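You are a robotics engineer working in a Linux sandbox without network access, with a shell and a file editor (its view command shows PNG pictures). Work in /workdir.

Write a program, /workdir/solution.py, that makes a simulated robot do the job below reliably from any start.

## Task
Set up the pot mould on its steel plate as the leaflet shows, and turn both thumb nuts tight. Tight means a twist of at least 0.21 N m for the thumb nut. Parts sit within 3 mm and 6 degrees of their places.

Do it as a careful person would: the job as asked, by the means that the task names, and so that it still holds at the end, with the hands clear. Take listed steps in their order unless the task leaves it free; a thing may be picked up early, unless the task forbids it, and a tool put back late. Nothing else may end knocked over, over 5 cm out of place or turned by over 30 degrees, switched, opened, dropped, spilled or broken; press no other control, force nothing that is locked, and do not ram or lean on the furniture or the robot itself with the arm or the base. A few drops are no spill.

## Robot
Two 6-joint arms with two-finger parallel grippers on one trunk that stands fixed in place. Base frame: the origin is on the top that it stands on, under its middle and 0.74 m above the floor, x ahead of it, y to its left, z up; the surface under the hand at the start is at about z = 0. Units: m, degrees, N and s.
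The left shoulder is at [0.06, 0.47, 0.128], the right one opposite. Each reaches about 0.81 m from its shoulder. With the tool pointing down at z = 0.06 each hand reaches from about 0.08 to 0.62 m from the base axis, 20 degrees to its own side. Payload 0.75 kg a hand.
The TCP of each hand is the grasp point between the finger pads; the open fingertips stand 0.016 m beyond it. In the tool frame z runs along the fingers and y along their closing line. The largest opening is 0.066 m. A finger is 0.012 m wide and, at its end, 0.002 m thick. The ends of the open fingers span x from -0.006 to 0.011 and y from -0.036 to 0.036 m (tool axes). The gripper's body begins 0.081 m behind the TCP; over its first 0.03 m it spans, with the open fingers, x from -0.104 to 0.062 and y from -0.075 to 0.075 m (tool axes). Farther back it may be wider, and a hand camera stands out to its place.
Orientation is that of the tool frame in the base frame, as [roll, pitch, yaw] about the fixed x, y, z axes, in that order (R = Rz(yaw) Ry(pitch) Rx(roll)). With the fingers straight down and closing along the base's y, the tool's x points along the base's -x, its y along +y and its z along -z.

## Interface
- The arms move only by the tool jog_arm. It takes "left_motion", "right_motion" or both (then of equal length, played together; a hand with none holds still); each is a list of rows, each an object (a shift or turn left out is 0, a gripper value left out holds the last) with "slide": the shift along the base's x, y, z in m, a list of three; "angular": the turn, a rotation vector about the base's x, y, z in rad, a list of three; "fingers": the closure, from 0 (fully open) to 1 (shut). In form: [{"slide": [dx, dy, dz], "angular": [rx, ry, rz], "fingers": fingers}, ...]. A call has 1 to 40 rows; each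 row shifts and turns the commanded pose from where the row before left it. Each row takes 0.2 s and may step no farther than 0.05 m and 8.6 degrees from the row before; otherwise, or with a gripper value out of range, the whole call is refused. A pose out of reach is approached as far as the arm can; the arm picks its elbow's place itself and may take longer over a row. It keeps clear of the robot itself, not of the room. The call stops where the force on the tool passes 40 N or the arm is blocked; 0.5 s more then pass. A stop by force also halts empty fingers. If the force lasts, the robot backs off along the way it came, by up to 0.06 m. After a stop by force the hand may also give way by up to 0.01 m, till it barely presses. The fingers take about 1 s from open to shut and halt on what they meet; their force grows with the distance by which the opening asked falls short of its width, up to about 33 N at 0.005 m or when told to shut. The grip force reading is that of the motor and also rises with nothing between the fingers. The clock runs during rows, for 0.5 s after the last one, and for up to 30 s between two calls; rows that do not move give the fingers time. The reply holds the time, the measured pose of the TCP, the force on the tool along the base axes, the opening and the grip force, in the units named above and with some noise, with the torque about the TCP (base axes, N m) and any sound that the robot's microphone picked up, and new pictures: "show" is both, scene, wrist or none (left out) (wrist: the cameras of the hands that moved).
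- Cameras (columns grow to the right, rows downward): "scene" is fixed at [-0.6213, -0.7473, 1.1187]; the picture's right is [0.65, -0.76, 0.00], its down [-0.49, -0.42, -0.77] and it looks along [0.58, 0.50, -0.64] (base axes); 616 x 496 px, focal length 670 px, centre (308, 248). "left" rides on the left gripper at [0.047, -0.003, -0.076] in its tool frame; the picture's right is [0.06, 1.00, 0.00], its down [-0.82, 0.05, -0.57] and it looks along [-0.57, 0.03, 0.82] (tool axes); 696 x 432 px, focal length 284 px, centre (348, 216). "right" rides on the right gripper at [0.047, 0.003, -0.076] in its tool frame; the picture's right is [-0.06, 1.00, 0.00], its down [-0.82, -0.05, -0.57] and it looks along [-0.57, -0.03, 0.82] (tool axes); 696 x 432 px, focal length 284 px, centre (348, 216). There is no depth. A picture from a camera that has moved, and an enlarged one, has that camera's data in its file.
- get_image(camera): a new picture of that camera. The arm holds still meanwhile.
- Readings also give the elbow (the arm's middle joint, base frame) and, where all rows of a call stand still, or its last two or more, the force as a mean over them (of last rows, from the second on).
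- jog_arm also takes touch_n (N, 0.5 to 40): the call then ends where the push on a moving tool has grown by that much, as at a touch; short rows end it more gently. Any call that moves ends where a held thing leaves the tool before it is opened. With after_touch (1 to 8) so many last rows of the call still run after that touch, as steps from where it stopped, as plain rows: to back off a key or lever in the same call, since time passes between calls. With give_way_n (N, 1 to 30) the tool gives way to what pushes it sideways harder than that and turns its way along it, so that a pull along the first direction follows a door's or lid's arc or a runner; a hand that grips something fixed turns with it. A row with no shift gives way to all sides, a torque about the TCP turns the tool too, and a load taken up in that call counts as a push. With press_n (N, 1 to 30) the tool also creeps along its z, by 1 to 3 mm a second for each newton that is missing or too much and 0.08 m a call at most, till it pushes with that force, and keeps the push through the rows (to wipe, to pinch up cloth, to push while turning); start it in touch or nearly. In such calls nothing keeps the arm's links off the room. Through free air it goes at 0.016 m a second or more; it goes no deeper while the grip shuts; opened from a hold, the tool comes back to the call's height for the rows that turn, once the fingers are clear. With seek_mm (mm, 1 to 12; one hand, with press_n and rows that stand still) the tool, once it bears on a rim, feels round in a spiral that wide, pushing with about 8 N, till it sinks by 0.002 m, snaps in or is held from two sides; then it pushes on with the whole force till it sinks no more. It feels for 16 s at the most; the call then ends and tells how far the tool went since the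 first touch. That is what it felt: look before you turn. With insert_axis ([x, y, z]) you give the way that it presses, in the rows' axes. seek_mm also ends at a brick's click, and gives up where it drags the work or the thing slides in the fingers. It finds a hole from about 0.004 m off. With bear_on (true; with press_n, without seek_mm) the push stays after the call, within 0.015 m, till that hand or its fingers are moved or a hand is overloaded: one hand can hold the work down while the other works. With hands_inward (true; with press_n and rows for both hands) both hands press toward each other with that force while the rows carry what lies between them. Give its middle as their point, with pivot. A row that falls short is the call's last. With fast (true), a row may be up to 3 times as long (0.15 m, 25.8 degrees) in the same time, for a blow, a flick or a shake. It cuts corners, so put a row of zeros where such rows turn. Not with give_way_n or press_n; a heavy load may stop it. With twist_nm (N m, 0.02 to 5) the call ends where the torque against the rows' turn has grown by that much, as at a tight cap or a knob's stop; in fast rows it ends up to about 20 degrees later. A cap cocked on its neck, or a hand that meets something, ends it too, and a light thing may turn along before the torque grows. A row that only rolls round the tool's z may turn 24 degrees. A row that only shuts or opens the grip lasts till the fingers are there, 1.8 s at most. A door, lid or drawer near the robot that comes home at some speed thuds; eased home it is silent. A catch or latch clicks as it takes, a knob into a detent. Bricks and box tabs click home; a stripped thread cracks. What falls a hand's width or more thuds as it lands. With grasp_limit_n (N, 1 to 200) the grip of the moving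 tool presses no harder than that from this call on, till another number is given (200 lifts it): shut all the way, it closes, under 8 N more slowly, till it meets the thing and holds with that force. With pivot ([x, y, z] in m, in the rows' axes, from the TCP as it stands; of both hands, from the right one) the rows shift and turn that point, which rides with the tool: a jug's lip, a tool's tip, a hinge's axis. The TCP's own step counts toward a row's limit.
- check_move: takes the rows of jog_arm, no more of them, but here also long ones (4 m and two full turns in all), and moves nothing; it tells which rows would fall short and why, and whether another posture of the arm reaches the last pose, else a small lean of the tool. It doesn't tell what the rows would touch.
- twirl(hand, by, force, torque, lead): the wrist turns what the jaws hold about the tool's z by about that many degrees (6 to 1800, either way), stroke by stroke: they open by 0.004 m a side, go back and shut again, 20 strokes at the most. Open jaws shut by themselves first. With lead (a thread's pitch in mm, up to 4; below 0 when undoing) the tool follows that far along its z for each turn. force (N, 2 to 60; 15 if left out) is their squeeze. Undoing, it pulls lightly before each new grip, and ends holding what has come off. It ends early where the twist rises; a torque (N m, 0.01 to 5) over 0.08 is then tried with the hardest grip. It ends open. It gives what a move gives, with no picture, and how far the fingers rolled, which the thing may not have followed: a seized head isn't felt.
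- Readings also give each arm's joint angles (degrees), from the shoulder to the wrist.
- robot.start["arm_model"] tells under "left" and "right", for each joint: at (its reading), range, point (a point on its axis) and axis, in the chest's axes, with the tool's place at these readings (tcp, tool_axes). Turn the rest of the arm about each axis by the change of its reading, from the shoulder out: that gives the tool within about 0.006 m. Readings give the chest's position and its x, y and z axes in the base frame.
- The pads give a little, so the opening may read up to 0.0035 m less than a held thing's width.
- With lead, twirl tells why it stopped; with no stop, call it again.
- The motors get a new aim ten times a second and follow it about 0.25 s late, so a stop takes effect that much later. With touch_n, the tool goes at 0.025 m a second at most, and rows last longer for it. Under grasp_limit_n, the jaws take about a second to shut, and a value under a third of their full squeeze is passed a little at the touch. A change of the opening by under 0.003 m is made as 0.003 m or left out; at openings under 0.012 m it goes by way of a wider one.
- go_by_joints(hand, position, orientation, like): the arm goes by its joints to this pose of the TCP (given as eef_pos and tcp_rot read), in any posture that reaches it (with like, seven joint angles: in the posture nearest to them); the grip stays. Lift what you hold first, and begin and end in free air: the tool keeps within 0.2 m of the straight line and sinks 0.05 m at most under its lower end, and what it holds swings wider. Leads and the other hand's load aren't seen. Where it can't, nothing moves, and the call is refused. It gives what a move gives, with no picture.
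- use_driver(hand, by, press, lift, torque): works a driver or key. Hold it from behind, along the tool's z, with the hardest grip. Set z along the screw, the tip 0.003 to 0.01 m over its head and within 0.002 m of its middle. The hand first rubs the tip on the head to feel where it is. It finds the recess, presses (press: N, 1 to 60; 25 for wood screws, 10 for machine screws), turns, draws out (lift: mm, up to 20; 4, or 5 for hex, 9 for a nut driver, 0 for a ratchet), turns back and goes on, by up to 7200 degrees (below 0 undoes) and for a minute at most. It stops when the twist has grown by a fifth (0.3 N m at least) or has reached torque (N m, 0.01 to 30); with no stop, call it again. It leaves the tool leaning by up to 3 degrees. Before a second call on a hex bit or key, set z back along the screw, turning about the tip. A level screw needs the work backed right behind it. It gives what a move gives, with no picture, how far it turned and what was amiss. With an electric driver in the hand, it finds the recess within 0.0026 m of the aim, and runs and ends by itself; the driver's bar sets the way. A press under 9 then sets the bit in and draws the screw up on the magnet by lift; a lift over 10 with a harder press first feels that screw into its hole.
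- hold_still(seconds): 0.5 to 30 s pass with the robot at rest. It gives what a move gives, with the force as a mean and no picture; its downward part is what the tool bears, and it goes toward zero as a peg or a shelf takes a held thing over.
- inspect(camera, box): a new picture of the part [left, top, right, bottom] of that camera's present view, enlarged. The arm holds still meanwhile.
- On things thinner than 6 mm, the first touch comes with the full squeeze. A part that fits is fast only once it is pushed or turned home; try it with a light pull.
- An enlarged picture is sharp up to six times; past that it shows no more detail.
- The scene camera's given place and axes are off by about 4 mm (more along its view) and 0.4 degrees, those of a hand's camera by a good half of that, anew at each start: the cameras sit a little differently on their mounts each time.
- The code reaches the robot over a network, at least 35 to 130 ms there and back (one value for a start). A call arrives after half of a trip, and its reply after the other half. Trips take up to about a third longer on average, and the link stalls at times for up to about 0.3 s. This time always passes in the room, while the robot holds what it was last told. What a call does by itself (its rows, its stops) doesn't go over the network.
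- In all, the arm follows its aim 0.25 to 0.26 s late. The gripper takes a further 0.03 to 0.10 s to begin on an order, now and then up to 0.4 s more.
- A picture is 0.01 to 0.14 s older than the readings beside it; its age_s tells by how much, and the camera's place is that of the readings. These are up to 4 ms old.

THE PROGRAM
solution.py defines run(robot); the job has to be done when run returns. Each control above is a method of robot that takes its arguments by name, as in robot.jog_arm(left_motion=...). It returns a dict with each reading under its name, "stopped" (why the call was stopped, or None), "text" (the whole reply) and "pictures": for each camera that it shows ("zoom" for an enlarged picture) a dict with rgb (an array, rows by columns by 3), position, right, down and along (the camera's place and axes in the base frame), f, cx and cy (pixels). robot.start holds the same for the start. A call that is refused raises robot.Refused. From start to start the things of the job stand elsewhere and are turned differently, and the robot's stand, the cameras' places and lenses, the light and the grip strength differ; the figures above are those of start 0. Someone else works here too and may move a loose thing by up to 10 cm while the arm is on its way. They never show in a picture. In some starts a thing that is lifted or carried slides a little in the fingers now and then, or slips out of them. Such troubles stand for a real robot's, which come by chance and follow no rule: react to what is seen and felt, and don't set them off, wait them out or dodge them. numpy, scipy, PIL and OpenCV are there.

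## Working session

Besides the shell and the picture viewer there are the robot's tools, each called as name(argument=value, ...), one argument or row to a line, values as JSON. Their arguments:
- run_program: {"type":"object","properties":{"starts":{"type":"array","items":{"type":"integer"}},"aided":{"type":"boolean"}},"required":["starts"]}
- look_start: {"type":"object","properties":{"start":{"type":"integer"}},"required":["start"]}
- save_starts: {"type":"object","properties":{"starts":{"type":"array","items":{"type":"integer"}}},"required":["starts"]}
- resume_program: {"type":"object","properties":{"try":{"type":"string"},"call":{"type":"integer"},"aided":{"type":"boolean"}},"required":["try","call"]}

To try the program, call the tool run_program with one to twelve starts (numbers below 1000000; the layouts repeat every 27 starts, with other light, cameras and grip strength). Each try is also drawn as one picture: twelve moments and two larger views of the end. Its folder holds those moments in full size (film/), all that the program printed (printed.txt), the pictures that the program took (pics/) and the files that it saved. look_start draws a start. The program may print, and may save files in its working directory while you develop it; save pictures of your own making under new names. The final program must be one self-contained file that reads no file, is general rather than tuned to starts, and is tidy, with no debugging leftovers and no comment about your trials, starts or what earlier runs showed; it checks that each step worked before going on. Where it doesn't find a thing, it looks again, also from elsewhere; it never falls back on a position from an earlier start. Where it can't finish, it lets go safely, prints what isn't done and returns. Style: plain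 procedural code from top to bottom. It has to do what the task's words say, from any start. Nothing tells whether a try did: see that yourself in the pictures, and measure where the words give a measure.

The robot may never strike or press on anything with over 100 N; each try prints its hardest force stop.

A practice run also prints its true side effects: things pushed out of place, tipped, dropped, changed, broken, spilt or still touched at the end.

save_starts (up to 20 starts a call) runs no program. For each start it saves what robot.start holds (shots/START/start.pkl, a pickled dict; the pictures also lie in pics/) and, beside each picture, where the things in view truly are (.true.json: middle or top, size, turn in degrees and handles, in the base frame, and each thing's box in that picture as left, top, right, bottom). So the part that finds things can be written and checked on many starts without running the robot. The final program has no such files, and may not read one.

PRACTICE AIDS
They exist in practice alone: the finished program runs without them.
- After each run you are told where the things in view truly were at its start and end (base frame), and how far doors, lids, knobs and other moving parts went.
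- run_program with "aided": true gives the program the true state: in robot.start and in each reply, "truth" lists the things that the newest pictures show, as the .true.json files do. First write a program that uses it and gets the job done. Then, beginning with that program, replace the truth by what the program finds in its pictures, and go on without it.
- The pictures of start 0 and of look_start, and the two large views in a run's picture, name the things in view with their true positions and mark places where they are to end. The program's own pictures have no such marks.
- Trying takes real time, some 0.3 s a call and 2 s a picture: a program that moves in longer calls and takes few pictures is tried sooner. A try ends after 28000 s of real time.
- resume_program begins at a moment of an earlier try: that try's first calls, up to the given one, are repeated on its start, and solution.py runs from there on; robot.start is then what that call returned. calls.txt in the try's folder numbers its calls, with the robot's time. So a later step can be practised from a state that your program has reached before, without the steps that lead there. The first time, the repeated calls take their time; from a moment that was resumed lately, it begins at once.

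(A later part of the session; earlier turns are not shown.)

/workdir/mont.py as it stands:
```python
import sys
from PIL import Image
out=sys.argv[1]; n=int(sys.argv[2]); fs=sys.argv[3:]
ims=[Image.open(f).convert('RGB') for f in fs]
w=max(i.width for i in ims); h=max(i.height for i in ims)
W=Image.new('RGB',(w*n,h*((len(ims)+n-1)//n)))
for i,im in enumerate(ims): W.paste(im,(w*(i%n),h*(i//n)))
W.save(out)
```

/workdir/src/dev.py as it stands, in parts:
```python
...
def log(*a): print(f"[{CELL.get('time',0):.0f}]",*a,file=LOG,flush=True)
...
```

```bash
cd /workdir; for s in 40 29; do echo == $s; tac runs/030_start$s/log.txt | awk '/PLAN/{n++} {print} n==1{exit}' | tac | grep -E "PLAN|dip|line up|held|RESULT" | cut -c1-150 | head -16; done;  grep -E "PLAN|RESULT" runs/030_start29/log.txt | cut -c1-200
```

```text
== 40
[230] PLAN long wall left seated tilt 28 cost 1.6 [0.129 0.239 0.   ] [ 0.37  -0.055  0.01 ]
k41 k42 [278]   line up  -0.5   0.9   0.2 /  0.6   0.6   0.1 miss 1.85
k43 k44 [292]   line up   0.5   0.7  -1.0 /  0.7  -0.2  -0.1 miss 1.68
k45 k46 [310]   line up   0.7  -0.1   1.7 /  0.1  -0.1  -0.3 miss 1.19
k47 k48 [312]   dip long wall [-2.4 -2.6 -0.7 -1. ]  -2.0   0.9   7.7 /  1.5   0.7  -0.3
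k49 k50 [313]   dip long wall [-2.4 -2.8  0.2 -0.2]  -3.1   0.8   7.3 /  1.9   1.1  -0.3
k53 k54 [328]   line up   0.4  -0.5   1.0 /  0.6  -0.1   0.1 miss 1.27
k55 k56 [342]   line up  -1.0  -0.0  -1.2 / -0.1   0.6   0.1 miss 1.41
k57 k58 [344]   dip long wall [-2.8 -2.7  0.1  0.2]  -2.9  -1.3   7.3 / -0.6   1.3   0.0
k61 k62 [356]   line up   0.1  -0.0   0.6 /  0.1  -0.3   0.1 miss 0.35
k63 k64 [358]   dip long wall [-2.8 -2.8  0.2  0.2]  -2.3  -1.2   7.3 / -0.3   1.3  -0.1
k67 k68 [381]   line up   0.2   0.1   0.4 /  0.1   0.0   0.1 miss 0.33
k69 k70 [383]   dip long wall [-2.8 -2.8  0.1  0.1]  -2.2  -0.6   7.4 /  0.0   1.2   0.0
k71 k72 [384]   dip long wall [-2.9 -2.9  0.2  0.2]  -3.3  -1.2   7.3 / -0.1   1.3   0.1
k75 k76 [397]   line up  -0.6  -0.4  -0.1 /  0.4   0.7  -0.3 miss 1.46
k77 k78 [404]   line up  -0.9  -0.2  -0.4 / -0.4   0.9   0.4 miss 1.76
== 29
[469] PLAN end wall left seated tilt 20 cost 1.0 [ 0.252  0.329 -0.   ] [ 0.233 -0.033  0.01 ]
k95 k96 [540]   line up   0.7   0.3   1.1 /  0.2  -0.1  -0.0 miss 0.98
k97 k98 [542]   dip end wall [-0.6 -0.6 -0.1 -0.1]   1.1   1.2  62.3 / -0.0   0.4   0.3
k99 k100 [544]   dip end wall [-0.7 -0.7 -0.1 -0.1]   1.6   1.4  62.4 /  0.0   0.5   0.3
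k103 k104 [562]   line up  -0.3   0.4   0.2 /  0.4   0.2  -0.1 miss 1.09
k105 k106 [564]   dip end wall [-0.3 -0.4 -0.1 -0.2]   0.5   1.5  62.2 /  0.5   0.1   0.2
k107 k108 [566]   dip end wall [-0.6 -0.7 -0.1 -0.2]   1.4   2.0  62.4 /  0.3   0.4   0.3
k111 k112 [581]   line up  -0.5   0.6  -0.4 /  0.3   0.4   0.1 miss 1.58
k113 k114 [592]   line up  -0.0   0.2   1.3 /  0.1   0.1  -0.1 miss 0.82
k115 k116 [594]   dip end wall [-0.7 -0.7 -0.2 -0.2]   1.2   1.6  62.4 /  0.1   0.4   0.2
k117 k118 [596]   dip end wall [-0.8 -0.8 -0.2 -0.2]   1.5   1.8  62.5 /  0.1   0.5   0.3
k121 k122 [611]   line up  -0.1  -0.1   0.4 /  0.3   0.1  -0.2 miss 0.46
k123 k124 [613]   dip end wall [-0.7 -0.7 -0.2 -0.3]   0.6   1.2  62.5 /  0.3   0.3   0.3
k125 k126 [615]   dip end wall [-1.  -1.  -0.1 -0.2]   1.1   1.5  62.6 /  0.3   0.6   0.4
k129 k130 [630]   line up   0.2   0.8   2.0 /  0.3   0.2   0.0 miss 1.96
k131 k132 [634]   line up   0.7  -0.1   1.0 /  0.1   0.2  -0.3 miss 0.93
[97] PLAN core right seated tilt 0 cost 0.1 [ 0.013 -0.145 -0.   ] [ 0.298 -0.047  0.01 ]
k27 k28 [173]   RESULT core True True  -0.4  -0.2   0.1 /  0.1   0.2  -0.0 TRUE mould core [0.301, -0.048, 0.033] yaw 168.0 tilt 0 [0.01, 0.056]
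[173] PLAN long wall left seated tilt 0 cost 0.4 [0.123 0.235 0.   ] [ 0.308 -0.002  0.01 ]
k42 k43 [237]   RESULT long wall True True  -0.5   0.4   0.4 /  0.2   0.0  -0.1 TRUE long wall [0.311, -0.002, 0.041] yaw 168.0 tilt 0 [0.01, 0.072]
[237] PLAN long wall left seated tilt 36 cost 3.4 [0.184 0.287 0.   ] [ 0.288 -0.092  0.01 ]
k73 k74 [374]   RESULT long wall True True   0.6   0.0   0.5 /  0.6  -0.1  -0.1 TRUE long wall [0.291, -0.095, 0.041] yaw -12.0 tilt 0 [0.01, 0.072]
[374] PLAN end wall left seated tilt 10 cost 0.2 [ 0.304  0.173 -0.   ] [ 0.234 -0.034  0.01 ]
k90 k91 [469]   RESULT end wall True False   2.5   0.5  -0.1 /  0.9   0.2   0.4 TRUE end wall [0.236, -0.035, 0.041] yaw -102.0 tilt 0 [0.01, 0.072]
[469] PLAN end wall left seated tilt 20 cost 1.0 [ 0.252  0.329 -0.   ] [ 0.233 -0.033  0.01 ]
```

```bash
cd /workdir; grep -h -E "dip|RESULT" runs/030_start*/log.txt | sed 's/^k[0-9k ]*//' | cut -c1-112 | grep -E "dip (long|end)" | head -90
```

```text
[225]   dip long wall [1.4 1.4 1.6 1.6]  -0.5   0.5   4.5 /  0.2   0.1  -0.0
[226]   dip long wall [5.4 5.3 5.6 5.5]  -0.5   0.4   0.5 /  0.2   0.1  -0.1
[319]   dip long wall [1.  0.9 0.3 0.2]   0.6   0.6   5.4 /  0.5  -0.3   0.2
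[320]   dip long wall [2.3 2.2 0.6 0.5]   0.7  -0.1   4.6 /  0.4  -0.7   0.2
[361]   dip long wall [2.1 2.2 1.6 1.7]   0.5  -0.5   4.1 / -0.2  -0.2  -0.1
[362]   dip long wall [4.9 4.9 4.3 4.3]   0.6  -0.7   1.4 / -0.2  -0.2  -0.1
[444]   dip end wall [3.  3.1 2.1 2.2]   1.2  -0.2  59.4 / -0.3  -0.7  -0.0
[446]   dip end wall [4.2 4.1 3.5 3.5]   1.2   0.7  58.2 /  0.2  -0.5  -0.1
[542]   dip end wall [-0.6 -0.6 -0.1 -0.1]   1.1   1.2  62.3 / -0.0   0.4   0.3
[544]   dip end wall [-0.7 -0.7 -0.1 -0.1]   1.6   1.4  62.4 /  0.0   0.5   0.3
[564]   dip end wall [-0.3 -0.4 -0.1 -0.2]   0.5   1.5  62.2 /  0.5   0.1   0.2
[566]   dip end wall [-0.6 -0.7 -0.1 -0.2]   1.4   2.0  62.4 /  0.3   0.4   0.3
[594]   dip end wall [-0.7 -0.7 -0.2 -0.2]   1.2   1.6  62.4 /  0.1   0.4   0.2
[596]   dip end wall [-0.8 -0.8 -0.2 -0.2]   1.5   1.8  62.5 /  0.1   0.5   0.3
[613]   dip end wall [-0.7 -0.7 -0.2 -0.3]   0.6   1.2  62.5 /  0.3   0.3   0.3
[615]   dip end wall [-1.  -1.  -0.1 -0.2]   1.1   1.5  62.6 /  0.3   0.6   0.4
[636]   dip end wall [-1.  -1.  -0.3 -0.3]   1.6   1.4  62.6 /  0.2   0.6   0.1
[638]   dip end wall [-1.3 -1.3 -0.2 -0.2]   1.8   1.5  62.8 / -0.0   0.8   0.2
[659]   dip end wall [-1.4 -1.4 -0.3 -0.4]   0.5   1.1  62.8 /  0.2   0.8   0.2
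[661]   dip end wall [-1.1 -1.1 -0.2 -0.2]   1.2   1.3  62.7 /  0.2   0.7   0.2
[707]   dip end wall [-1.6 -1.6 -0.3 -0.3]   0.6   1.7  63.0 /  0.1   1.0   0.4
[708]   dip end wall [-1.3 -1.3 -0.3 -0.3]   1.6   2.0  62.8 /  0.1   0.8   0.5
[740]   dip end wall [-1.7 -1.7 -0.5 -0.5]   0.3   1.2  63.1 /  0.2   1.0   0.4
[741]   dip end wall [-1.5 -1.5 -0.3 -0.3]   1.8   1.9  62.9 /  0.2   0.9   0.6
[776]   dip end wall [-1.5 -1.6 -0.7 -0.7]   0.1   1.7  63.1 /  0.2   0.7   0.7
[778]   dip end wall [-2.2 -2.2 -0.5 -0.5]   0.2   2.0  63.3 /  0.0   1.3   0.7
[806]   dip end wall [-2.2 -2.1 -0.5 -0.5]   0.2   1.5  63.3 / -0.2   1.3   0.7
[808]   dip end wall [-1.6 -1.7 -0.4 -0.4]   0.8   1.7  63.0 /  0.0   1.0   0.8
[276]   dip long wall [4.5 4.6 4.5 4.6]  -0.7   0.5   1.4 / -0.2  -0.0   0.0
[353]   dip long wall [0.9 0.9 1.  1.1]  -0.1  -0.4   5.0 / -0.4   0.1   0.1
[355]   dip long wall [4.6 4.7 4.8 4.9]   0.2  -0.6   1.2 / -0.6   0.1   0.1
[422]   dip end wall [3.7 3.7 3.5 3.5]   0.5   0.4  58.4 / -0.2  -0.1  -0.2
[581]   dip end wall [-0.2 -0.2  0.1  0.1]  -0.7   0.5  62.1 /  0.3   0.2   0.0
[583]   dip end wall [-0.3 -0.3 -0.  -0.1]  -0.7   1.0  62.2 /  0.2   0.2   0.1
[596]   dip end wall [ 0.1 -0.   0.2  0.1]  -0.4   1.1  61.9 /  0.8   0.1   0.2
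[598]   dip end wall [0.2 0.1 0.2 0.1]  -0.2   1.5  61.9 /  0.8   0.0   0.3
[639]   dip end wall [-0.  -0.1  0.3  0.2]  -0.5   0.8  61.9 /  0.2   0.2   0.0
[640]   dip end wall [-0.1 -0.1  0.1  0.1]  -0.3   1.3  62.0 /  0.0   0.1   0.2
[661]   dip end wall [1.1 1.1 1.  1. ]   0.4  -0.6  61.0 /  0.3  -0.1   0.4
[662]   dip end wall [8.7 8.7 8.4 8.5]   0.5  -1.7  53.4 / -0.3  -0.2   0.0
[214]   dip long wall [5.  4.9 1.2 1.2]   0.3   1.4   2.9 /  0.3  -1.6  -0.6
[228]   dip long wall [3.  2.9 3.3 3.2]  -0.7   1.0   2.9 /  0.4   0.1   0.1
[229]   dip long wall [5.3 5.3 6.1 6. ]  -0.4   1.4   0.3 /  0.5   0.3   0.3
[320]   dip long wall [1.6 1.6 1.9 1.9]   0.2   0.0   4.2 / -0.3   0.1   0.2
[321]   dip long wall [5.3 5.3 5.5 5.5]   0.1   0.3   0.6 /  0.2   0.1   0.0
[392]   dip end wall [7.4 7.4 7.4 7.4]   0.3  -0.1  54.6 /  0.1  -0.0   0.5
[525]   dip end wall [ 0.5  0.6 -0.1 -0. ]   0.5   0.1  61.8 / -0.7  -0.5   0.5
[527]   dip end wall [ 1.2  1.4 -0.   0.1]   0.9  -0.3  61.3 / -0.9  -1.0   1.1
[550]   dip end wall [4.9 4.9 4.8 4.8]   0.0  -2.1  57.1 /  0.0  -0.1  -0.2
[243]   dip long wall [4.  4.1 0.8 0.9]   0.1   0.8   3.5 / -0.7  -1.4  -0.3
[253]   dip long wall [3.7 3.6 3.7 3.6]  -0.6   0.9   2.4 /  0.6  -0.0  -0.2
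[325]   dip long wall [-4.3 -4.4 -0.3 -0.4]  -2.4  -1.0   8.4 /  0.5   1.7  -0.1
[342]   dip long wall [-4.3 -4.3 -0.1 -0.1]  -2.4  -1.5   8.2 / -0.2   1.8   0.1
[356]   dip long wall [5.5 5.4 5.4 5.3]   0.1   0.6   0.6 /  0.3  -0.1   0.1
[410]   dip end wall [4.4 4.4 4.4 4.4]  -0.8  -0.5  57.6 /  0.1   0.0  -0.0
[488]   dip end wall [4.8 4.8 4.9 4.9]  -0.3   0.4  57.1 / -0.2   0.1  -0.6
[295]   dip long wall [5.6 5.6 5.  5.1]   0.4  -0.0   0.7 / -0.1  -0.2  -0.0
[371]   dip long wall [4.7 4.7 4.2 4.2]   0.1   0.8   1.5 /  0.0  -0.2   0.2
[443]   dip end wall [5.  5.  5.2 5.3]   0.4   0.2  56.9 / -0.1   0.2   0.0
[590]   dip end wall [4.8 4.8 3.8 3.8]   0.9  -0.2  57.7 / -0.1  -0.8  -0.2
[219]   dip long wall [4.8 4.8 4.7 4.7]  -0.9   0.4   1.2 / -0.3  -0.0   0.1
[312]   dip long wall [-2.4 -2.6 -0.7 -1. ]  -2.0   0.9   7.7 /  1.5   0.7  -0.3
[313]   dip long wall [-2.4 -2.8  0.2 -0.2]  -3.1   0.8   7.3 /  1.9   1.1  -0.3
[344]   dip long wall [-2.8 -2.7  0.1  0.2]  -2.9  -1.3   7.3 / -0.6   1.3   0.0
[358]   dip long wall [-2.8 -2.8  0.2  0.2]  -2.3  -1.2   7.3 / -0.3   1.3  -0.1
[383]   dip long wall [-2.8 -2.8  0.1  0.1]  -2.2  -0.6   7.4 /  0.0   1.2   0.0
[384]   dip long wall [-2.9 -2.9  0.2  0.2]  -3.3  -1.2   7.3 / -0.1   1.3   0.1
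[410]   dip long wall [-2.9 -2.8  0.5  0.5]  -1.8  -0.8   7.2 / -0.1   1.4  -0.2
[434]   dip long wall [-2.9 -2.8  0.2  0.3]  -2.6  -1.6   7.3 / -0.5   1.3  -0.2
[477]   dip long wall [-2.8 -2.8  0.2  0.3]  -2.5  -1.6   7.3 / -0.4   1.3   0.1
[505]   dip long wall [-2.7 -2.7 -0.3 -0.3]  -2.5  -0.5   7.5 / -0.2   1.0  -0.1
[507]   dip long wall [-2.7 -2.6 -0.3 -0.2]  -2.6  -1.0   7.4 / -0.4   1.0  -0.1
[530]   dip long wall [-2.6 -2.6 -0.2 -0.2]  -1.3  -1.0   7.4 / -0.2   1.0  -0.1
[532]   dip long wall [-2.6 -2.6 -0.3 -0.2]  -2.0  -1.2   7.4 / -0.3   1.0  -0.0
[553]   dip long wall [-2.8 -2.8 -0.1 -0.1]  -1.1  -0.9   7.4 /  0.2   1.2  -0.1
[554]   dip long wall [-3.1 -3.2 -0.2 -0.2]  -1.6  -0.8   7.7 /  0.3   1.3  -0.1
[208]   dip long wall [0.7 0.7 1.4 1.5]   0.1   0.1   4.9 / -0.4   0.3   0.1
[209]   dip long wall [4.4 4.5 5.5 5.6]   0.2   0.0   1.0 / -0.5   0.5   0.1
[263]   dip long wall [2.3 2.2 0.8 0.8]   0.3   0.9   4.5 /  0.2  -0.6  -0.3
[264]   dip long wall [5.3 5.3 1.1 1.1]   0.4   0.9   2.8 /  0.1  -1.8  -0.2
[281]   dip long wall [3.8 3.7 3.6 3.6]  -0.5   0.9   2.3 /  0.1  -0.1  -0.1
[333]   dip end wall [3.2 3.2 3.6 3.6]  -0.4  -0.1  58.6 /  0.0   0.3  -0.1
[458]   dip end wall [4.5 4.5 4.1 4.1]   1.0   0.5  57.7 / -0.1  -0.3   1.3
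[285]   dip long wall [4.9 4.8 5.1 5. ]   0.5   0.5   1.0 /  0.5   0.1   0.3
[424]   dip long wall [-0.2 -0.2 -0.  -0.1]   1.6   1.6   6.1 /  0.1   0.0  -0.2
[426]   dip long wall [5.6 5.5 0.6 0.6]   1.4   2.5   2.9 /  0.2  -2.1  -0.7
[472]   dip long wall [5.7 5.7 0.7 0.6]   1.4   1.2   2.8 /  0.1  -2.2  -0.2
[486]   dip long wall [3.1 3.1 2.6 2.5]   0.6   0.5   3.2 /  0.2  -0.2   0.2
[488]   dip long wall [6.1 6.  5.6 5.6]   0.9   0.9   0.2 /  0.3  -0.2   0.2
[651]   dip end wall [3.2 3.2 3.7 3.6]  -0.4   0.1  58.6 /  0.3   0.3   0.0
```

```bash
cd /workdir; for s in 38 43; do echo == $s; grep -E "PLAN|RESULT|DROP|held at|dip" runs/030_start$s/log.txt | sed 's/^k[0-9k ]*//' | cut -c1-190 | sed -n 6,42p; done
```

```text
== 38
[184]   RESULT core True True  -0.2  -0.1   0.0 / -0.0  -0.0  -0.0 TRUE mould core [0.277, 0.007, 0.033] yaw 88.0 tilt 0 [0.01, 0.056]
[184] PLAN long wall left seated tilt 10 cost 0.4 [0.04  0.251 0.   ] [0.226 0.009 0.01 ]
[193] PLAN long wall left seated tilt 10 cost 0.4 [0.041 0.249 0.   ] [0.226 0.009 0.01 ]
[243]   dip long wall [4.  4.1 0.8 0.9]   0.1   0.8   3.5 / -0.7  -1.4  -0.3
[253]   dip long wall [3.7 3.6 3.7 3.6]  -0.6   0.9   2.4 /  0.6  -0.0  -0.2
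[256]   held at   0.0   1.1   0.4 /  0.4   0.1  -0.1
[264]   RESULT long wall True True   0.1   1.4   0.5 /  1.1   0.1  -0.2 TRUE long wall [0.229, 0.007, 0.041] yaw -92.0 tilt 0 [0.01, 0.072]
[264] PLAN long wall left seated tilt 10 cost 1.7 [0.184 0.296 0.   ] [0.319 0.007 0.01 ]
[274] PLAN long wall left seated tilt 10 cost 0.6 [0.186 0.291 0.   ] [0.319 0.007 0.01 ]
[325]   dip long wall [-4.3 -4.4 -0.3 -0.4]  -2.4  -1.0   8.4 /  0.5   1.7  -0.1
[342]   dip long wall [-4.3 -4.3 -0.1 -0.1]  -2.4  -1.5   8.2 / -0.2   1.8   0.1
[356]   dip long wall [5.5 5.4 5.4 5.3]   0.1   0.6   0.6 /  0.3  -0.1   0.1
[359]   held at  -0.3  -0.1   0.2 /  0.2  -0.1   0.1
[368]   RESULT long wall True True  -0.7   0.0   0.4 / -0.1   0.0   0.1 TRUE long wall [0.325, 0.004, 0.041] yaw 88.0 tilt 0 [0.01, 0.072]
[368] PLAN end wall left seated tilt 0 cost 0.2 [ 0.254  0.334 -0.   ] [0.274 0.074 0.01 ]
[410]   dip end wall [4.4 4.4 4.4 4.4]  -0.8  -0.5  57.6 /  0.1   0.0  -0.0
[426]   held at  -1.9  -0.1   0.5 /  0.0   0.4  -0.3
[435]   RESULT end wall True True  -1.7  -0.4   0.2 / -1.0   0.0  -0.3 TRUE end wall [0.282, 0.072, 0.041] yaw 178.0 tilt 0 [0.01, 0.072]
[435] PLAN end wall left seated tilt 20 cost 1.6 [ 0.388  0.107 -0.   ] [ 0.272 -0.058  0.01 ]
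[488]   dip end wall [4.8 4.8 4.9 4.9]  -0.3   0.4  57.1 / -0.2   0.1  -0.6
[504]   held at  -1.3   1.0   9.0 / -0.2   0.2   0.6
[509]   held at  -1.3   0.5   3.6 / -0.3   0.0   0.7
[519]   RESULT end wall True True  -0.3   2.1   0.3 /  1.0  -0.1   2.7 TRUE end wall [0.275, -0.056, 0.041] yaw 3.0 tilt 0 [0.01, 0.072]
[519] PLAN collar right seated tilt 0 cost 0.3 [ 0.435 -0.3    0.   ] [0.272 0.008 0.04 ]
[561]   dip collar [ 0.3 -0.9  2.3  1.1]  -0.7  -0.2  31.8 /  0.5   0.8  -0.2
[583]   dip collar [4.5 5.4 4.  4.9]  -0.2  -1.0  27.8 / -0.4  -0.2   0.0
[592]   held at   0.1  -3.4  -2.6 /  0.3   0.1   0.3
[601]   RESULT collar False False  -1.7  -1.5   3.5 /  0.4  -0.5  -0.2 TRUE collar [0.269, 0.006, 0.029] yaw -92.0 tilt 6 [0.014, 0.044]
== 43
[208]   dip long wall [0.7 0.7 1.4 1.5]   0.1   0.1   4.9 / -0.4   0.3   0.1
[209]   dip long wall [4.4 4.5 5.5 5.6]   0.2   0.0   1.0 / -0.5   0.5   0.1
[211]   held at   0.3  -0.1   0.3 / -0.5  -0.1   0.0
[220]   RESULT long wall True True   0.1   1.8   0.9 /  2.3   0.2   0.1 TRUE long wall [0.23, -0.068, 0.041] yaw 87.0 tilt 0 [0.01, 0.072]
[220] PLAN long wall left seated tilt 10 cost 0.5 [-0.109  0.24  -0.   ] [ 0.137 -0.063  0.01 ]
[263]   dip long wall [2.3 2.2 0.8 0.8]   0.3   0.9   4.5 /  0.2  -0.6  -0.3
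[264]   dip long wall [5.3 5.3 1.1 1.1]   0.4   0.9   2.8 /  0.1  -1.8  -0.2
[281]   dip long wall [3.8 3.7 3.6 3.6]  -0.5   0.9   2.3 /  0.1  -0.1  -0.1
[284]   held at   0.0   1.1   0.2 /  0.2   0.2  -0.0
[293]   RESULT long wall True True  -0.1   1.2   0.1 /  0.6   0.2   0.0 TRUE long wall [0.134, -0.063, 0.041] yaw -94.0 tilt 0 [0.01, 0.072]
[293] PLAN end wall left seated tilt 0 cost 0.2 [0.229 0.147 0.   ] [0.187 0.001 0.01 ]
[333]   dip end wall [3.2 3.2 3.6 3.6]  -0.4  -0.1  58.6 /  0.0   0.3  -0.1
[349]   held at   0.6   0.2   0.4 / -0.0   0.2   0.1
[359]   RESULT end wall True True   0.6  -0.9   0.2 / -0.9  -0.3   0.3 TRUE end wall [0.185, 0.0, 0.041] yaw -3.0 tilt 0 [0.01, 0.072]
[359] PLAN end wall left transfer tilt 10 cost 3.4 [ 0.085  0.262 -0.   ] [0.09 0.09 0.  ]
[394]   held at  -1.5  -4.2   0.7 / -0.1   0.2   0.8
[402]   RESULT end wall True False  -1.3  -4.1   0.9 /  0.5   0.3   0.6 TRUE end wall [0.091, 0.086, 0.031] yaw 46.0 tilt 0 [0.0, 0.062]
[402] PLAN end wall right seated tilt 10 cost 0.4 [0.092 0.086 0.   ] [ 0.179 -0.132  0.01 ]
[458]   dip end wall [4.5 4.5 4.1 4.1]   1.0   0.5  57.7 / -0.1  -0.3   1.3
[473]   held at   1.4   0.2   0.2 / -0.0  -0.2   0.0
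[482]   RESULT end wall True True   1.6   0.7   0.1 /  0.2  -0.3   0.0 TRUE end wall [0.177, -0.133, 0.041] yaw -7.0 tilt 0 [0.01, 0.072]
[482] PLAN collar right seated tilt 0 cost 0.2 [ 0.296 -0.339  0.   ] [ 0.183 -0.065  0.039]
[524]   dip collar [4.2 4.1 4.1 3.9]   0.8   0.3  28.4 /  0.1  -0.1  -0.1
[533]   held at   0.6   1.9   2.0 /  3.7   0.7  -0.4
[542]   RESULT collar True True   0.8   1.6   0.6 /  0.0  -0.0   0.7 TRUE collar [0.181, -0.065, 0.042] yaw 87.0 tilt 4 [0.031, 0.054]
[542] PLAN bar right seated tilt 0 cost 0.1 [-0.129 -0.273  0.   ] [ 0.183 -0.065  0.072]
[586]   dip bar [5.7 5.6 5.8 5.7]   0.2  -0.1  24.3 /  0.2   0.0   0.1
[595]   held at   0.7   0.2  -0.2 /  0.3  -0.0   0.1
[604]   RESULT bar True True   0.6  -0.3   0.1 /  0.1   0.0   0.2 TRUE clamp bar [0.181, -0.066, 0.079] yaw 87.0 tilt 0 [0.072, 0.086]
[604] PLAN pin left seated tilt 20 cost 0.9 [ 0.169  0.352 -0.   ] [ 0.185 -0.039  0.043]
[670]   dip pin [0.8 0.8 0.8 0.9]  -0.0   0.6  41.7 / -0.1   0.2   0.3
[672]   dip pin [0.9 0.8 1.  1. ]  -0.1   1.2  41.6 /  0.2   0.5   0.4
[691]   dip pin [4.7 4.5 4.7 4.5]   0.2  -0.8  37.9 /  0.8   0.0  -0.1
[703]   held at   0.7   1.2  -0.6 /  0.5   0.2   0.2
[712]   RESULT pin True True  -0.7  -0.9  -0.2 / -2.1   1.1   1.4 TRUE drain pin [0.183, -0.04, 0.074] yaw 146.0 tilt 0 [0.044, 0.104]
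[712] PLAN pin left seated tilt 20 cost 1.2 [ 0.003  0.309 -0.   ] [ 0.182 -0.091  0.044]
[760]   dip pin [5.6 5.7 5.6 5.7]  -0.8   0.6  36.9 / -0.3  -0.0   0.0
```

```bash
cd /workdir; rm -f v/a.png; python3 mont.py v/a.png 2 runs/030_start40/k063_work.png runs/030_start40/k064_work.png runs/030_start29/k090_work.png runs/030_start29/k091_work.png; grep -n -B12 -A3 "\[358\]   dip" runs/030_start40/log.txt | cut -c1-170; grep '!!' runs/030_start33/log.txt | cut -c1-150
```

```text
164-[339]    settle   0.5  -0.2   0.3 /  0.1  -0.3   0.1 miss 1.49
165-[342]    settle   0.0  -0.5  -0.8 / -0.3  -0.1   0.1 miss 1.17
166-[342]   work long wall   0.1   0.0   0.5 /  0.1   0.3  -0.1 hand  -0.0   0.1  -0.0 /  0.0   0.0  -0.0 [0.71 0.86 0.87 0.71] [839. 643. 327. 823.] []
167-k55 k56 [342]   line up  -1.0  -0.0  -1.2 / -0.1   0.6   0.1 miss 1.41
168-[344]   work long wall  -0.1  -0.3   0.3 /  0.2   0.1   0.2 hand   0.2  -0.0  -0.1 / -0.1   0.0   0.0 [0.7  0.87 0.87 0.75] [843. 639. 323. 808.] []
169-k57 k58 [344]   dip long wall [-2.8 -2.7  0.1  0.2]  -2.9  -1.3   7.3 / -0.6   1.3   0.0
170-[347]   work long wall   0.6   0.3  -0.4 / -0.3   0.4  -0.1 hand  -0.5  -0.2   0.1 /  0.0  -0.2   0.0 [0.71 0.87 0.86 0.74] [880. 649. 326. 862.] []
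171-k59 k60 [353]    settle  -1.0   0.7   2.2 /  0.0   0.2  -0.1 miss 2.31
172-[356]    settle  -0.0  -0.6   0.8 /  0.1   0.1   0.2 miss 0.84
173-[356]   work long wall  -0.4  -0.1   0.2 /  0.1  -0.2   0.0 hand   0.1   0.3   0.0 /  0.0   0.1  -0.0 [0.72 0.85 0.88 0.73] [836. 634. 329. 831.] []
174-k61 k62 [356]   line up   0.1  -0.0   0.6 /  0.1  -0.3   0.1 miss 0.35
175-[358]   work long wall   0.5  -0.0   0.6 /  0.0   1.0   0.0 hand   0.4   0.1  -0.0 / -0.0   0.0   0.1 [0.72 0.85 0.87 0.75] [841. 643. 329. 802.] []
176:k63 k64 [358]   dip long wall [-2.8 -2.8  0.2  0.2]  -2.3  -1.2   7.3 / -0.3   1.3  -0.1
177-[362]   work long wall   0.1  -0.3  -0.1 /  0.2  -0.1   0.2 hand  -0.4  -0.6   0.2 /  0.1  -0.2  -0.0 [0.7  0.87 0.86 0.75] [902. 644. 324. 879.] []
178-k65 k66 [368]    settle  -0.5   1.5  -0.8 /  0.3   0.2   0.0 miss 2.76
179-[371]    settle   0.9  -0.9   2.4 / -0.1  -0.1   0.0 miss 2.24
[152]   !! left 24 ['stopped in row 7 (left hand): the force on the tool passed its limit at 40 N (the readings are from after the stop); the commande
[156]   !! left 24 ['stopped in row 9 (left hand): the force on the tool passed its limit at 40 N (the readings are from after the stop); the commande
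```

View /workdir/v/a.png

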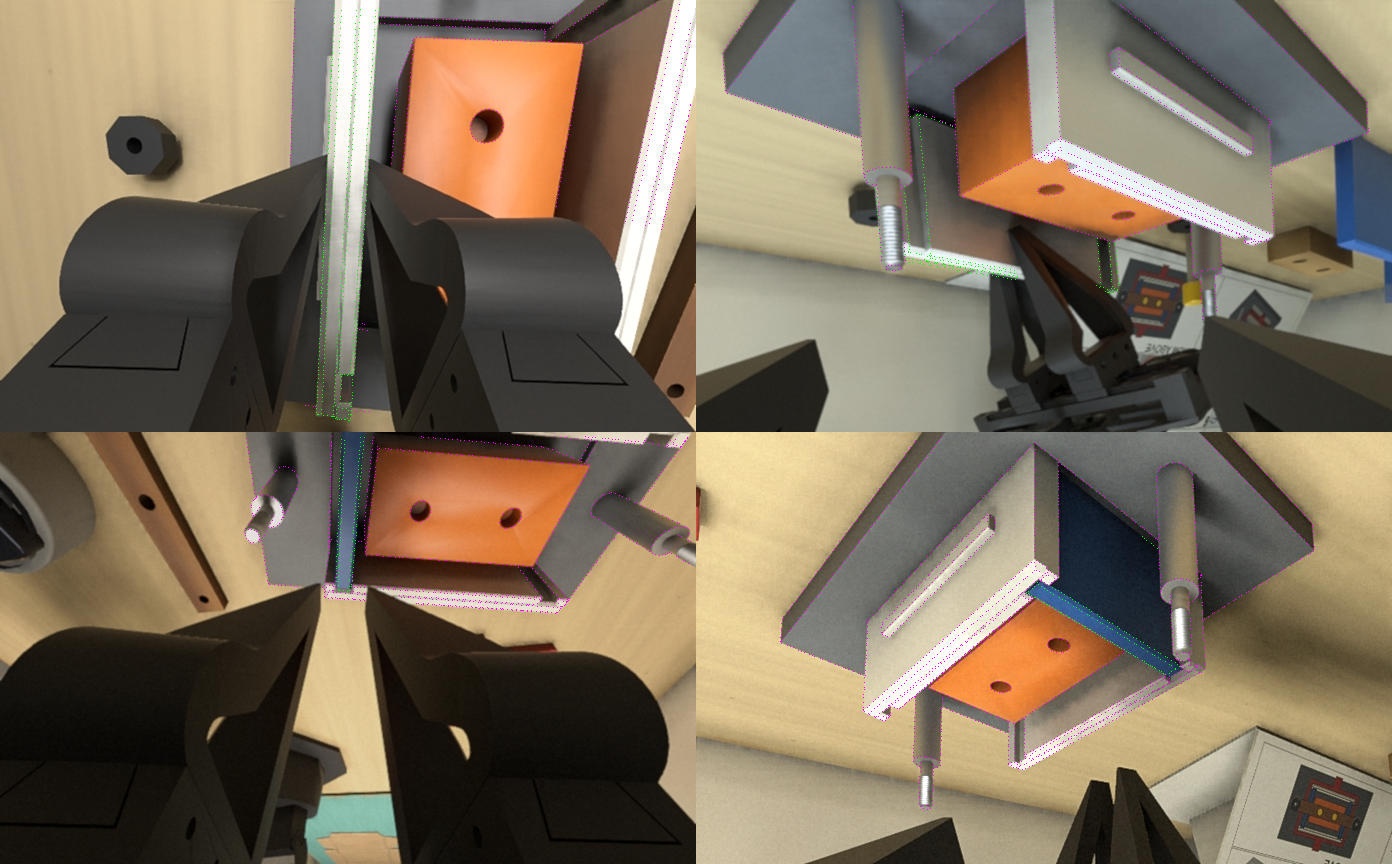

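```bash
cd /workdir; python3 - <<'P'
import cv2,numpy as np
a=cv2.imread('runs/030_start40/k064_work.png'); b=cv2.imread('runs/030_start40/k063_work.png'); c=cv2.imread('runs/030_start40/k062_work.png')
def z(im,x,y,w,h,s): return cv2.resize(im[y:y+h,x:x+w],None,fx=s,fy=s,interpolation=cv2.INTER_CUBIC)
top=np.hstack([z(a,170,80,140,200,3),z(a,300,170,150,200,3),z(b,290,230,110,200,3)])
cv2.imwrite('v/a.png',top)
P
tac runs/030_start40/log.txt | awk '/PLAN/{n++} {print} n==1{exit}' | tac | grep -v settle | head -12 | cut -c1-170
```

```text
[230] PLAN long wall left seated tilt 28 cost 1.6 [0.129 0.239 0.   ] [ 0.37  -0.055  0.01 ]
[237]   look long wall  -3.6   3.0   0.1 /  0.1  -0.1  -0.1 hand  -0.0  -0.0  -1.6 / -0.2   0.1   0.0 [0.72 0.37] [514.]
[254]   at grip True  -0.2   1.8  -0.8 / -0.0   0.1  -0.1
[256]   gripped 0.0114  -0.4   2.0  -1.2 /  0.1   0.1  -0.1
[260]   lifted 0.0114   1.2   0.0  -3.0 /  0.1  -0.0   0.3
[265]   work long wall   1.0   1.2  -0.2 / -0.8   0.4  -0.5 hand  -1.2   0.5  -0.9 / -0.2  -0.8   0.1 [0.8  0.85 0.78 0.67] [1026.  657.  233.  870.] []
[278]   work long wall   0.2   0.4  -0.0 / -0.4   0.6  -0.2 hand  -0.4  -0.0  -0.2 / -0.0   0.2   0.1 [0.73 0.83 0.83 0.75] [848. 639. 323. 881.] []
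k41 k42 [278]   line up  -0.5   0.9   0.2 /  0.6   0.6   0.1 miss 1.85
[292]   work long wall   0.2   0.5  -0.0 / -0.5   0.1  -0.2 hand   0.2   0.0   0.1 /  0.0   0.0  -0.0 [0.74 0.86 0.84 0.76] [845. 629. 326. 866.] []
k43 k44 [292]   line up   0.5   0.7  -1.0 /  0.7  -0.2  -0.1 miss 1.68
[310]   work long wall   0.1   0.0  -0.1 / -0.2  -0.1   0.1 hand  -0.0  -0.0  -0.2 /  0.1  -0.0   0.1 [0.73 0.85 0.87 0.76] [848. 634. 326. 873.] []
k45 k46 [310]   line up   0.7  -0.1   1.7 /  0.1  -0.1  -0.3 miss 1.19
```

View /workdir/v/a.png

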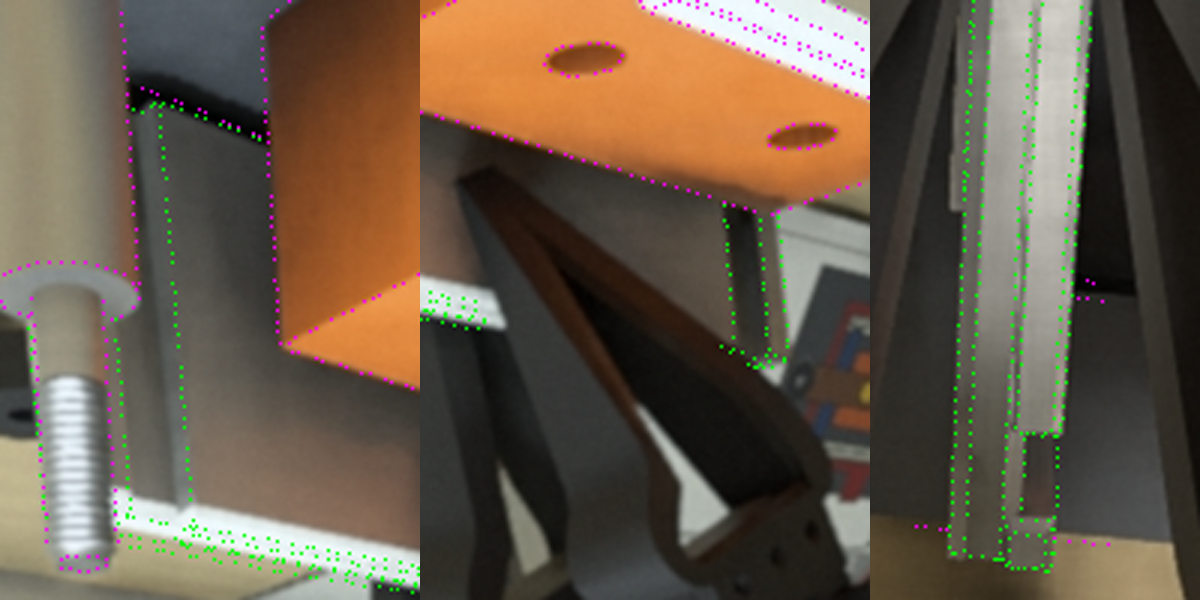

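```bash
cd /workdir; cat > t25.py <<'P'
import re,glob,sys,numpy as np,collections
D=collections.defaultdict(list)
for f in sorted(glob.glob(f'runs/{sys.argv[1]}_*/log.txt')):
    on=False
    for l in open(f):
        if 'lifted' in l: on=True; acc=np.zeros(6); n=0
        m=re.search(r'work ([a-z ]+?) +(-?\d.*?) hand.*?\[([\d.]+)',l)
        if m and on:
            acc=acc+np.array([float(x) for x in re.findall(r'-?\d+\.\d',m.group(2))]); kind=m.group(1); sh=float(m.group(3))
        if on and ' dip ' in l: on=False
        if on and 'line up' in l and n==0: n=1; D[kind].append(np.r_[acc,sh])
for k,v in D.items():
    v=np.array(v); print(k,len(v),'rms',np.sqrt((v[:,:6]**2).mean(0)).round(2),'share',v[:,6].min(),np.median(v[:,6]))
    if 'wall' in k: print(v.round(1))
P
python3 t25.py 030; sed -n '/\[14[0-9]\]/,/\[16[0-9]\]/p' runs/030_start33/log.txt | cut -c1-200 | head -12;  grep PLAN runs/030_start33/log.txt | head -3
```

```text
core 9 rms [0.32 0.31 0.22 0.41 0.13 0.21] share 0.93 0.97
long wall 18 rms [1.51 0.73 1.33 0.66 0.65 0.28] share 0.56 0.8
[[ 0.3  0.4  0.  -0.1 -0.3  0.2  0.8]
 [ 4.9 -0.7  4.   0.6 -0.8 -0.4  0.6]
 [-0.7 -0.1  1.6  0.1  0.   0.   0.8]
 [-1.7 -0.2 -0.1  0.3 -1.  -0.4  0.8]
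 [ 0.4  0.7  0.6 -0.5  0.1  0.1  0.9]
 [-0.8  0.3 -0.1 -0.2 -0.4 -0.1  0.9]
 [-0.3  0.9  0.3 -1.1 -0.4  0.   0.8]
 [ 2.7  1.3 -2.9 -1.2  1.9 -0.4  0.8]
 [ 0.4 -0.7  0.   0.7  0.6  0.   0.9]
 [ 0.2 -0.8  0.   0.8 -0.4  0.   0.9]
 [-0.4 -0.1  1.5 -0.1 -0.2  0.4  0.7]
 [ 0.4  0.   0.4  0.2 -0.4 -0.3  0.8]
 [ 1.2  1.6 -0.2 -1.2  1.  -0.7  0.7]
 [ 1.1 -0.8 -1.3  0.7 -0.2 -0.3  0.8]
 [ 1.1  0.7 -0.2 -0.7 -0.2  0.1  0.8]
 [ 0.2 -0.6 -0.1  0.6 -0.2  0.   0.7]
 [ 0.9  0.2 -0.6 -0.1  0.1 -0.1  0.9]
 [-0.1 -0.8  0.   0.7  0.2  0.   0.8]]
end wall 20 rms [0.74 0.94 1.87 0.9  0.64 0.15] share 0.61 0.865
[[-0.7  0.9  2.9 -0.6 -0.3 -0.2  0.6]
 [-1.   0.2  6.   0.   1.3  0.   0.7]
 [ 0.1  0.5  0.2 -0.4  0.  -0.2  0.8]
 [-1.6  0.1  1.6 -0.3 -0.2 -0.1  0.8]
 [ 1.  -2.3 -0.2  2.4  0.7  0.3  0.8]
 [-0.1 -0.3  0.4  0.5  0.   0.   0.9]
 [ 0.5  0.4  0.6 -0.3  0.   0.   0.9]
 [ 0.4 -2.4 -0.3  2.2  0.5  0.   0.8]
 [ 0.4  0.3  1.2 -0.4 -0.2 -0.2  0.9]
 [ 1.7 -1.   3.1  0.9  2.   0.1  0.9]
 [-0.1 -0.8  1.3  0.6  0.1  0.2  0.9]
 [ 0.3  0.1  0.6 -0.1  0.1  0.2  0.9]
 [-0.6  0.2 -0.3 -0.2 -0.5  0.   0.9]
 [-0.6  0.4  1.5 -0.4 -0.5 -0.1  0.8]
 [ 0.2  0.1  0.5 -0.1  0.  -0.1  0.9]
 [-0.6 -0.8  1.   0.9 -0.1  0.1  0.9]
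 [ 0.1  0.3  1.1 -0.3 -0.3  0.   0.9]
 [-1.  -0.9  1.9  0.9 -0.5 -0.1  0.9]
 [ 0.3  1.3 -0.9 -1.2  0.1  0.3  0.8]
 [-0.3  0.3 -0.5 -0.3 -0.8 -0.1  0.9]]
collar 6 rms [0.35 0.37 2.81 0.5  2.05 0.24] share 0.72 0.84
bar 5 rms [0.28 0.13 0.71 0.56 0.41 0.08] share 0.93 0.95
pin 12 rms [0.44 0.66 0.82 0.59 0.57 0.23] share 0.88 0.9299999999999999
nut 6 rms [0.42 0.14 0.53 0.4  0.41 0.17] share 0.93 0.96
[142]    settle   0.7   0.2   1.4 /  0.1   0.1  -0.1 miss 0.98
[144]   at grip True  -0.2   1.8   0.5 /  0.1   0.2  -0.0
[146]   gripped 0.0559  -0.1   1.2   0.8 / -0.1   0.1   0.0
[150]   lifted 0.0559  -0.4   1.7 -25.6 /  1.7   1.3   0.1
[152]   !! left 24 ['stopped in row 7 (left hand): the force on the tool passed its limit at 40 N (the readings are from after the stop); the commanded pose is now the measured one']
[156]   !! left 24 ['stopped in row 9 (left hand): the force on the tool passed its limit at 40 N (the readings are from after the stop); the commanded pose is now the measured one']
[162]   work core  -0.7  -0.2   0.1 /  0.1  -0.2   0.4 hand   0.9  -0.0   0.3 /  0.2  -0.1   0.2 [0.98] [638.] []
[97] PLAN core left transfer tilt 45 cost 7.8 [ 0.522 -0.109 -0.   ] [ 0.12 -0.24  0.  ]
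[178] PLAN core right seated tilt 0 cost 0.0 [ 0.122 -0.242  0.   ] [ 0.326 -0.03   0.01 ]
[234] PLAN long wall left seated tilt 10 cost 0.3 [0.146 0.155 0.   ] [ 0.28  -0.028  0.01 ]
```

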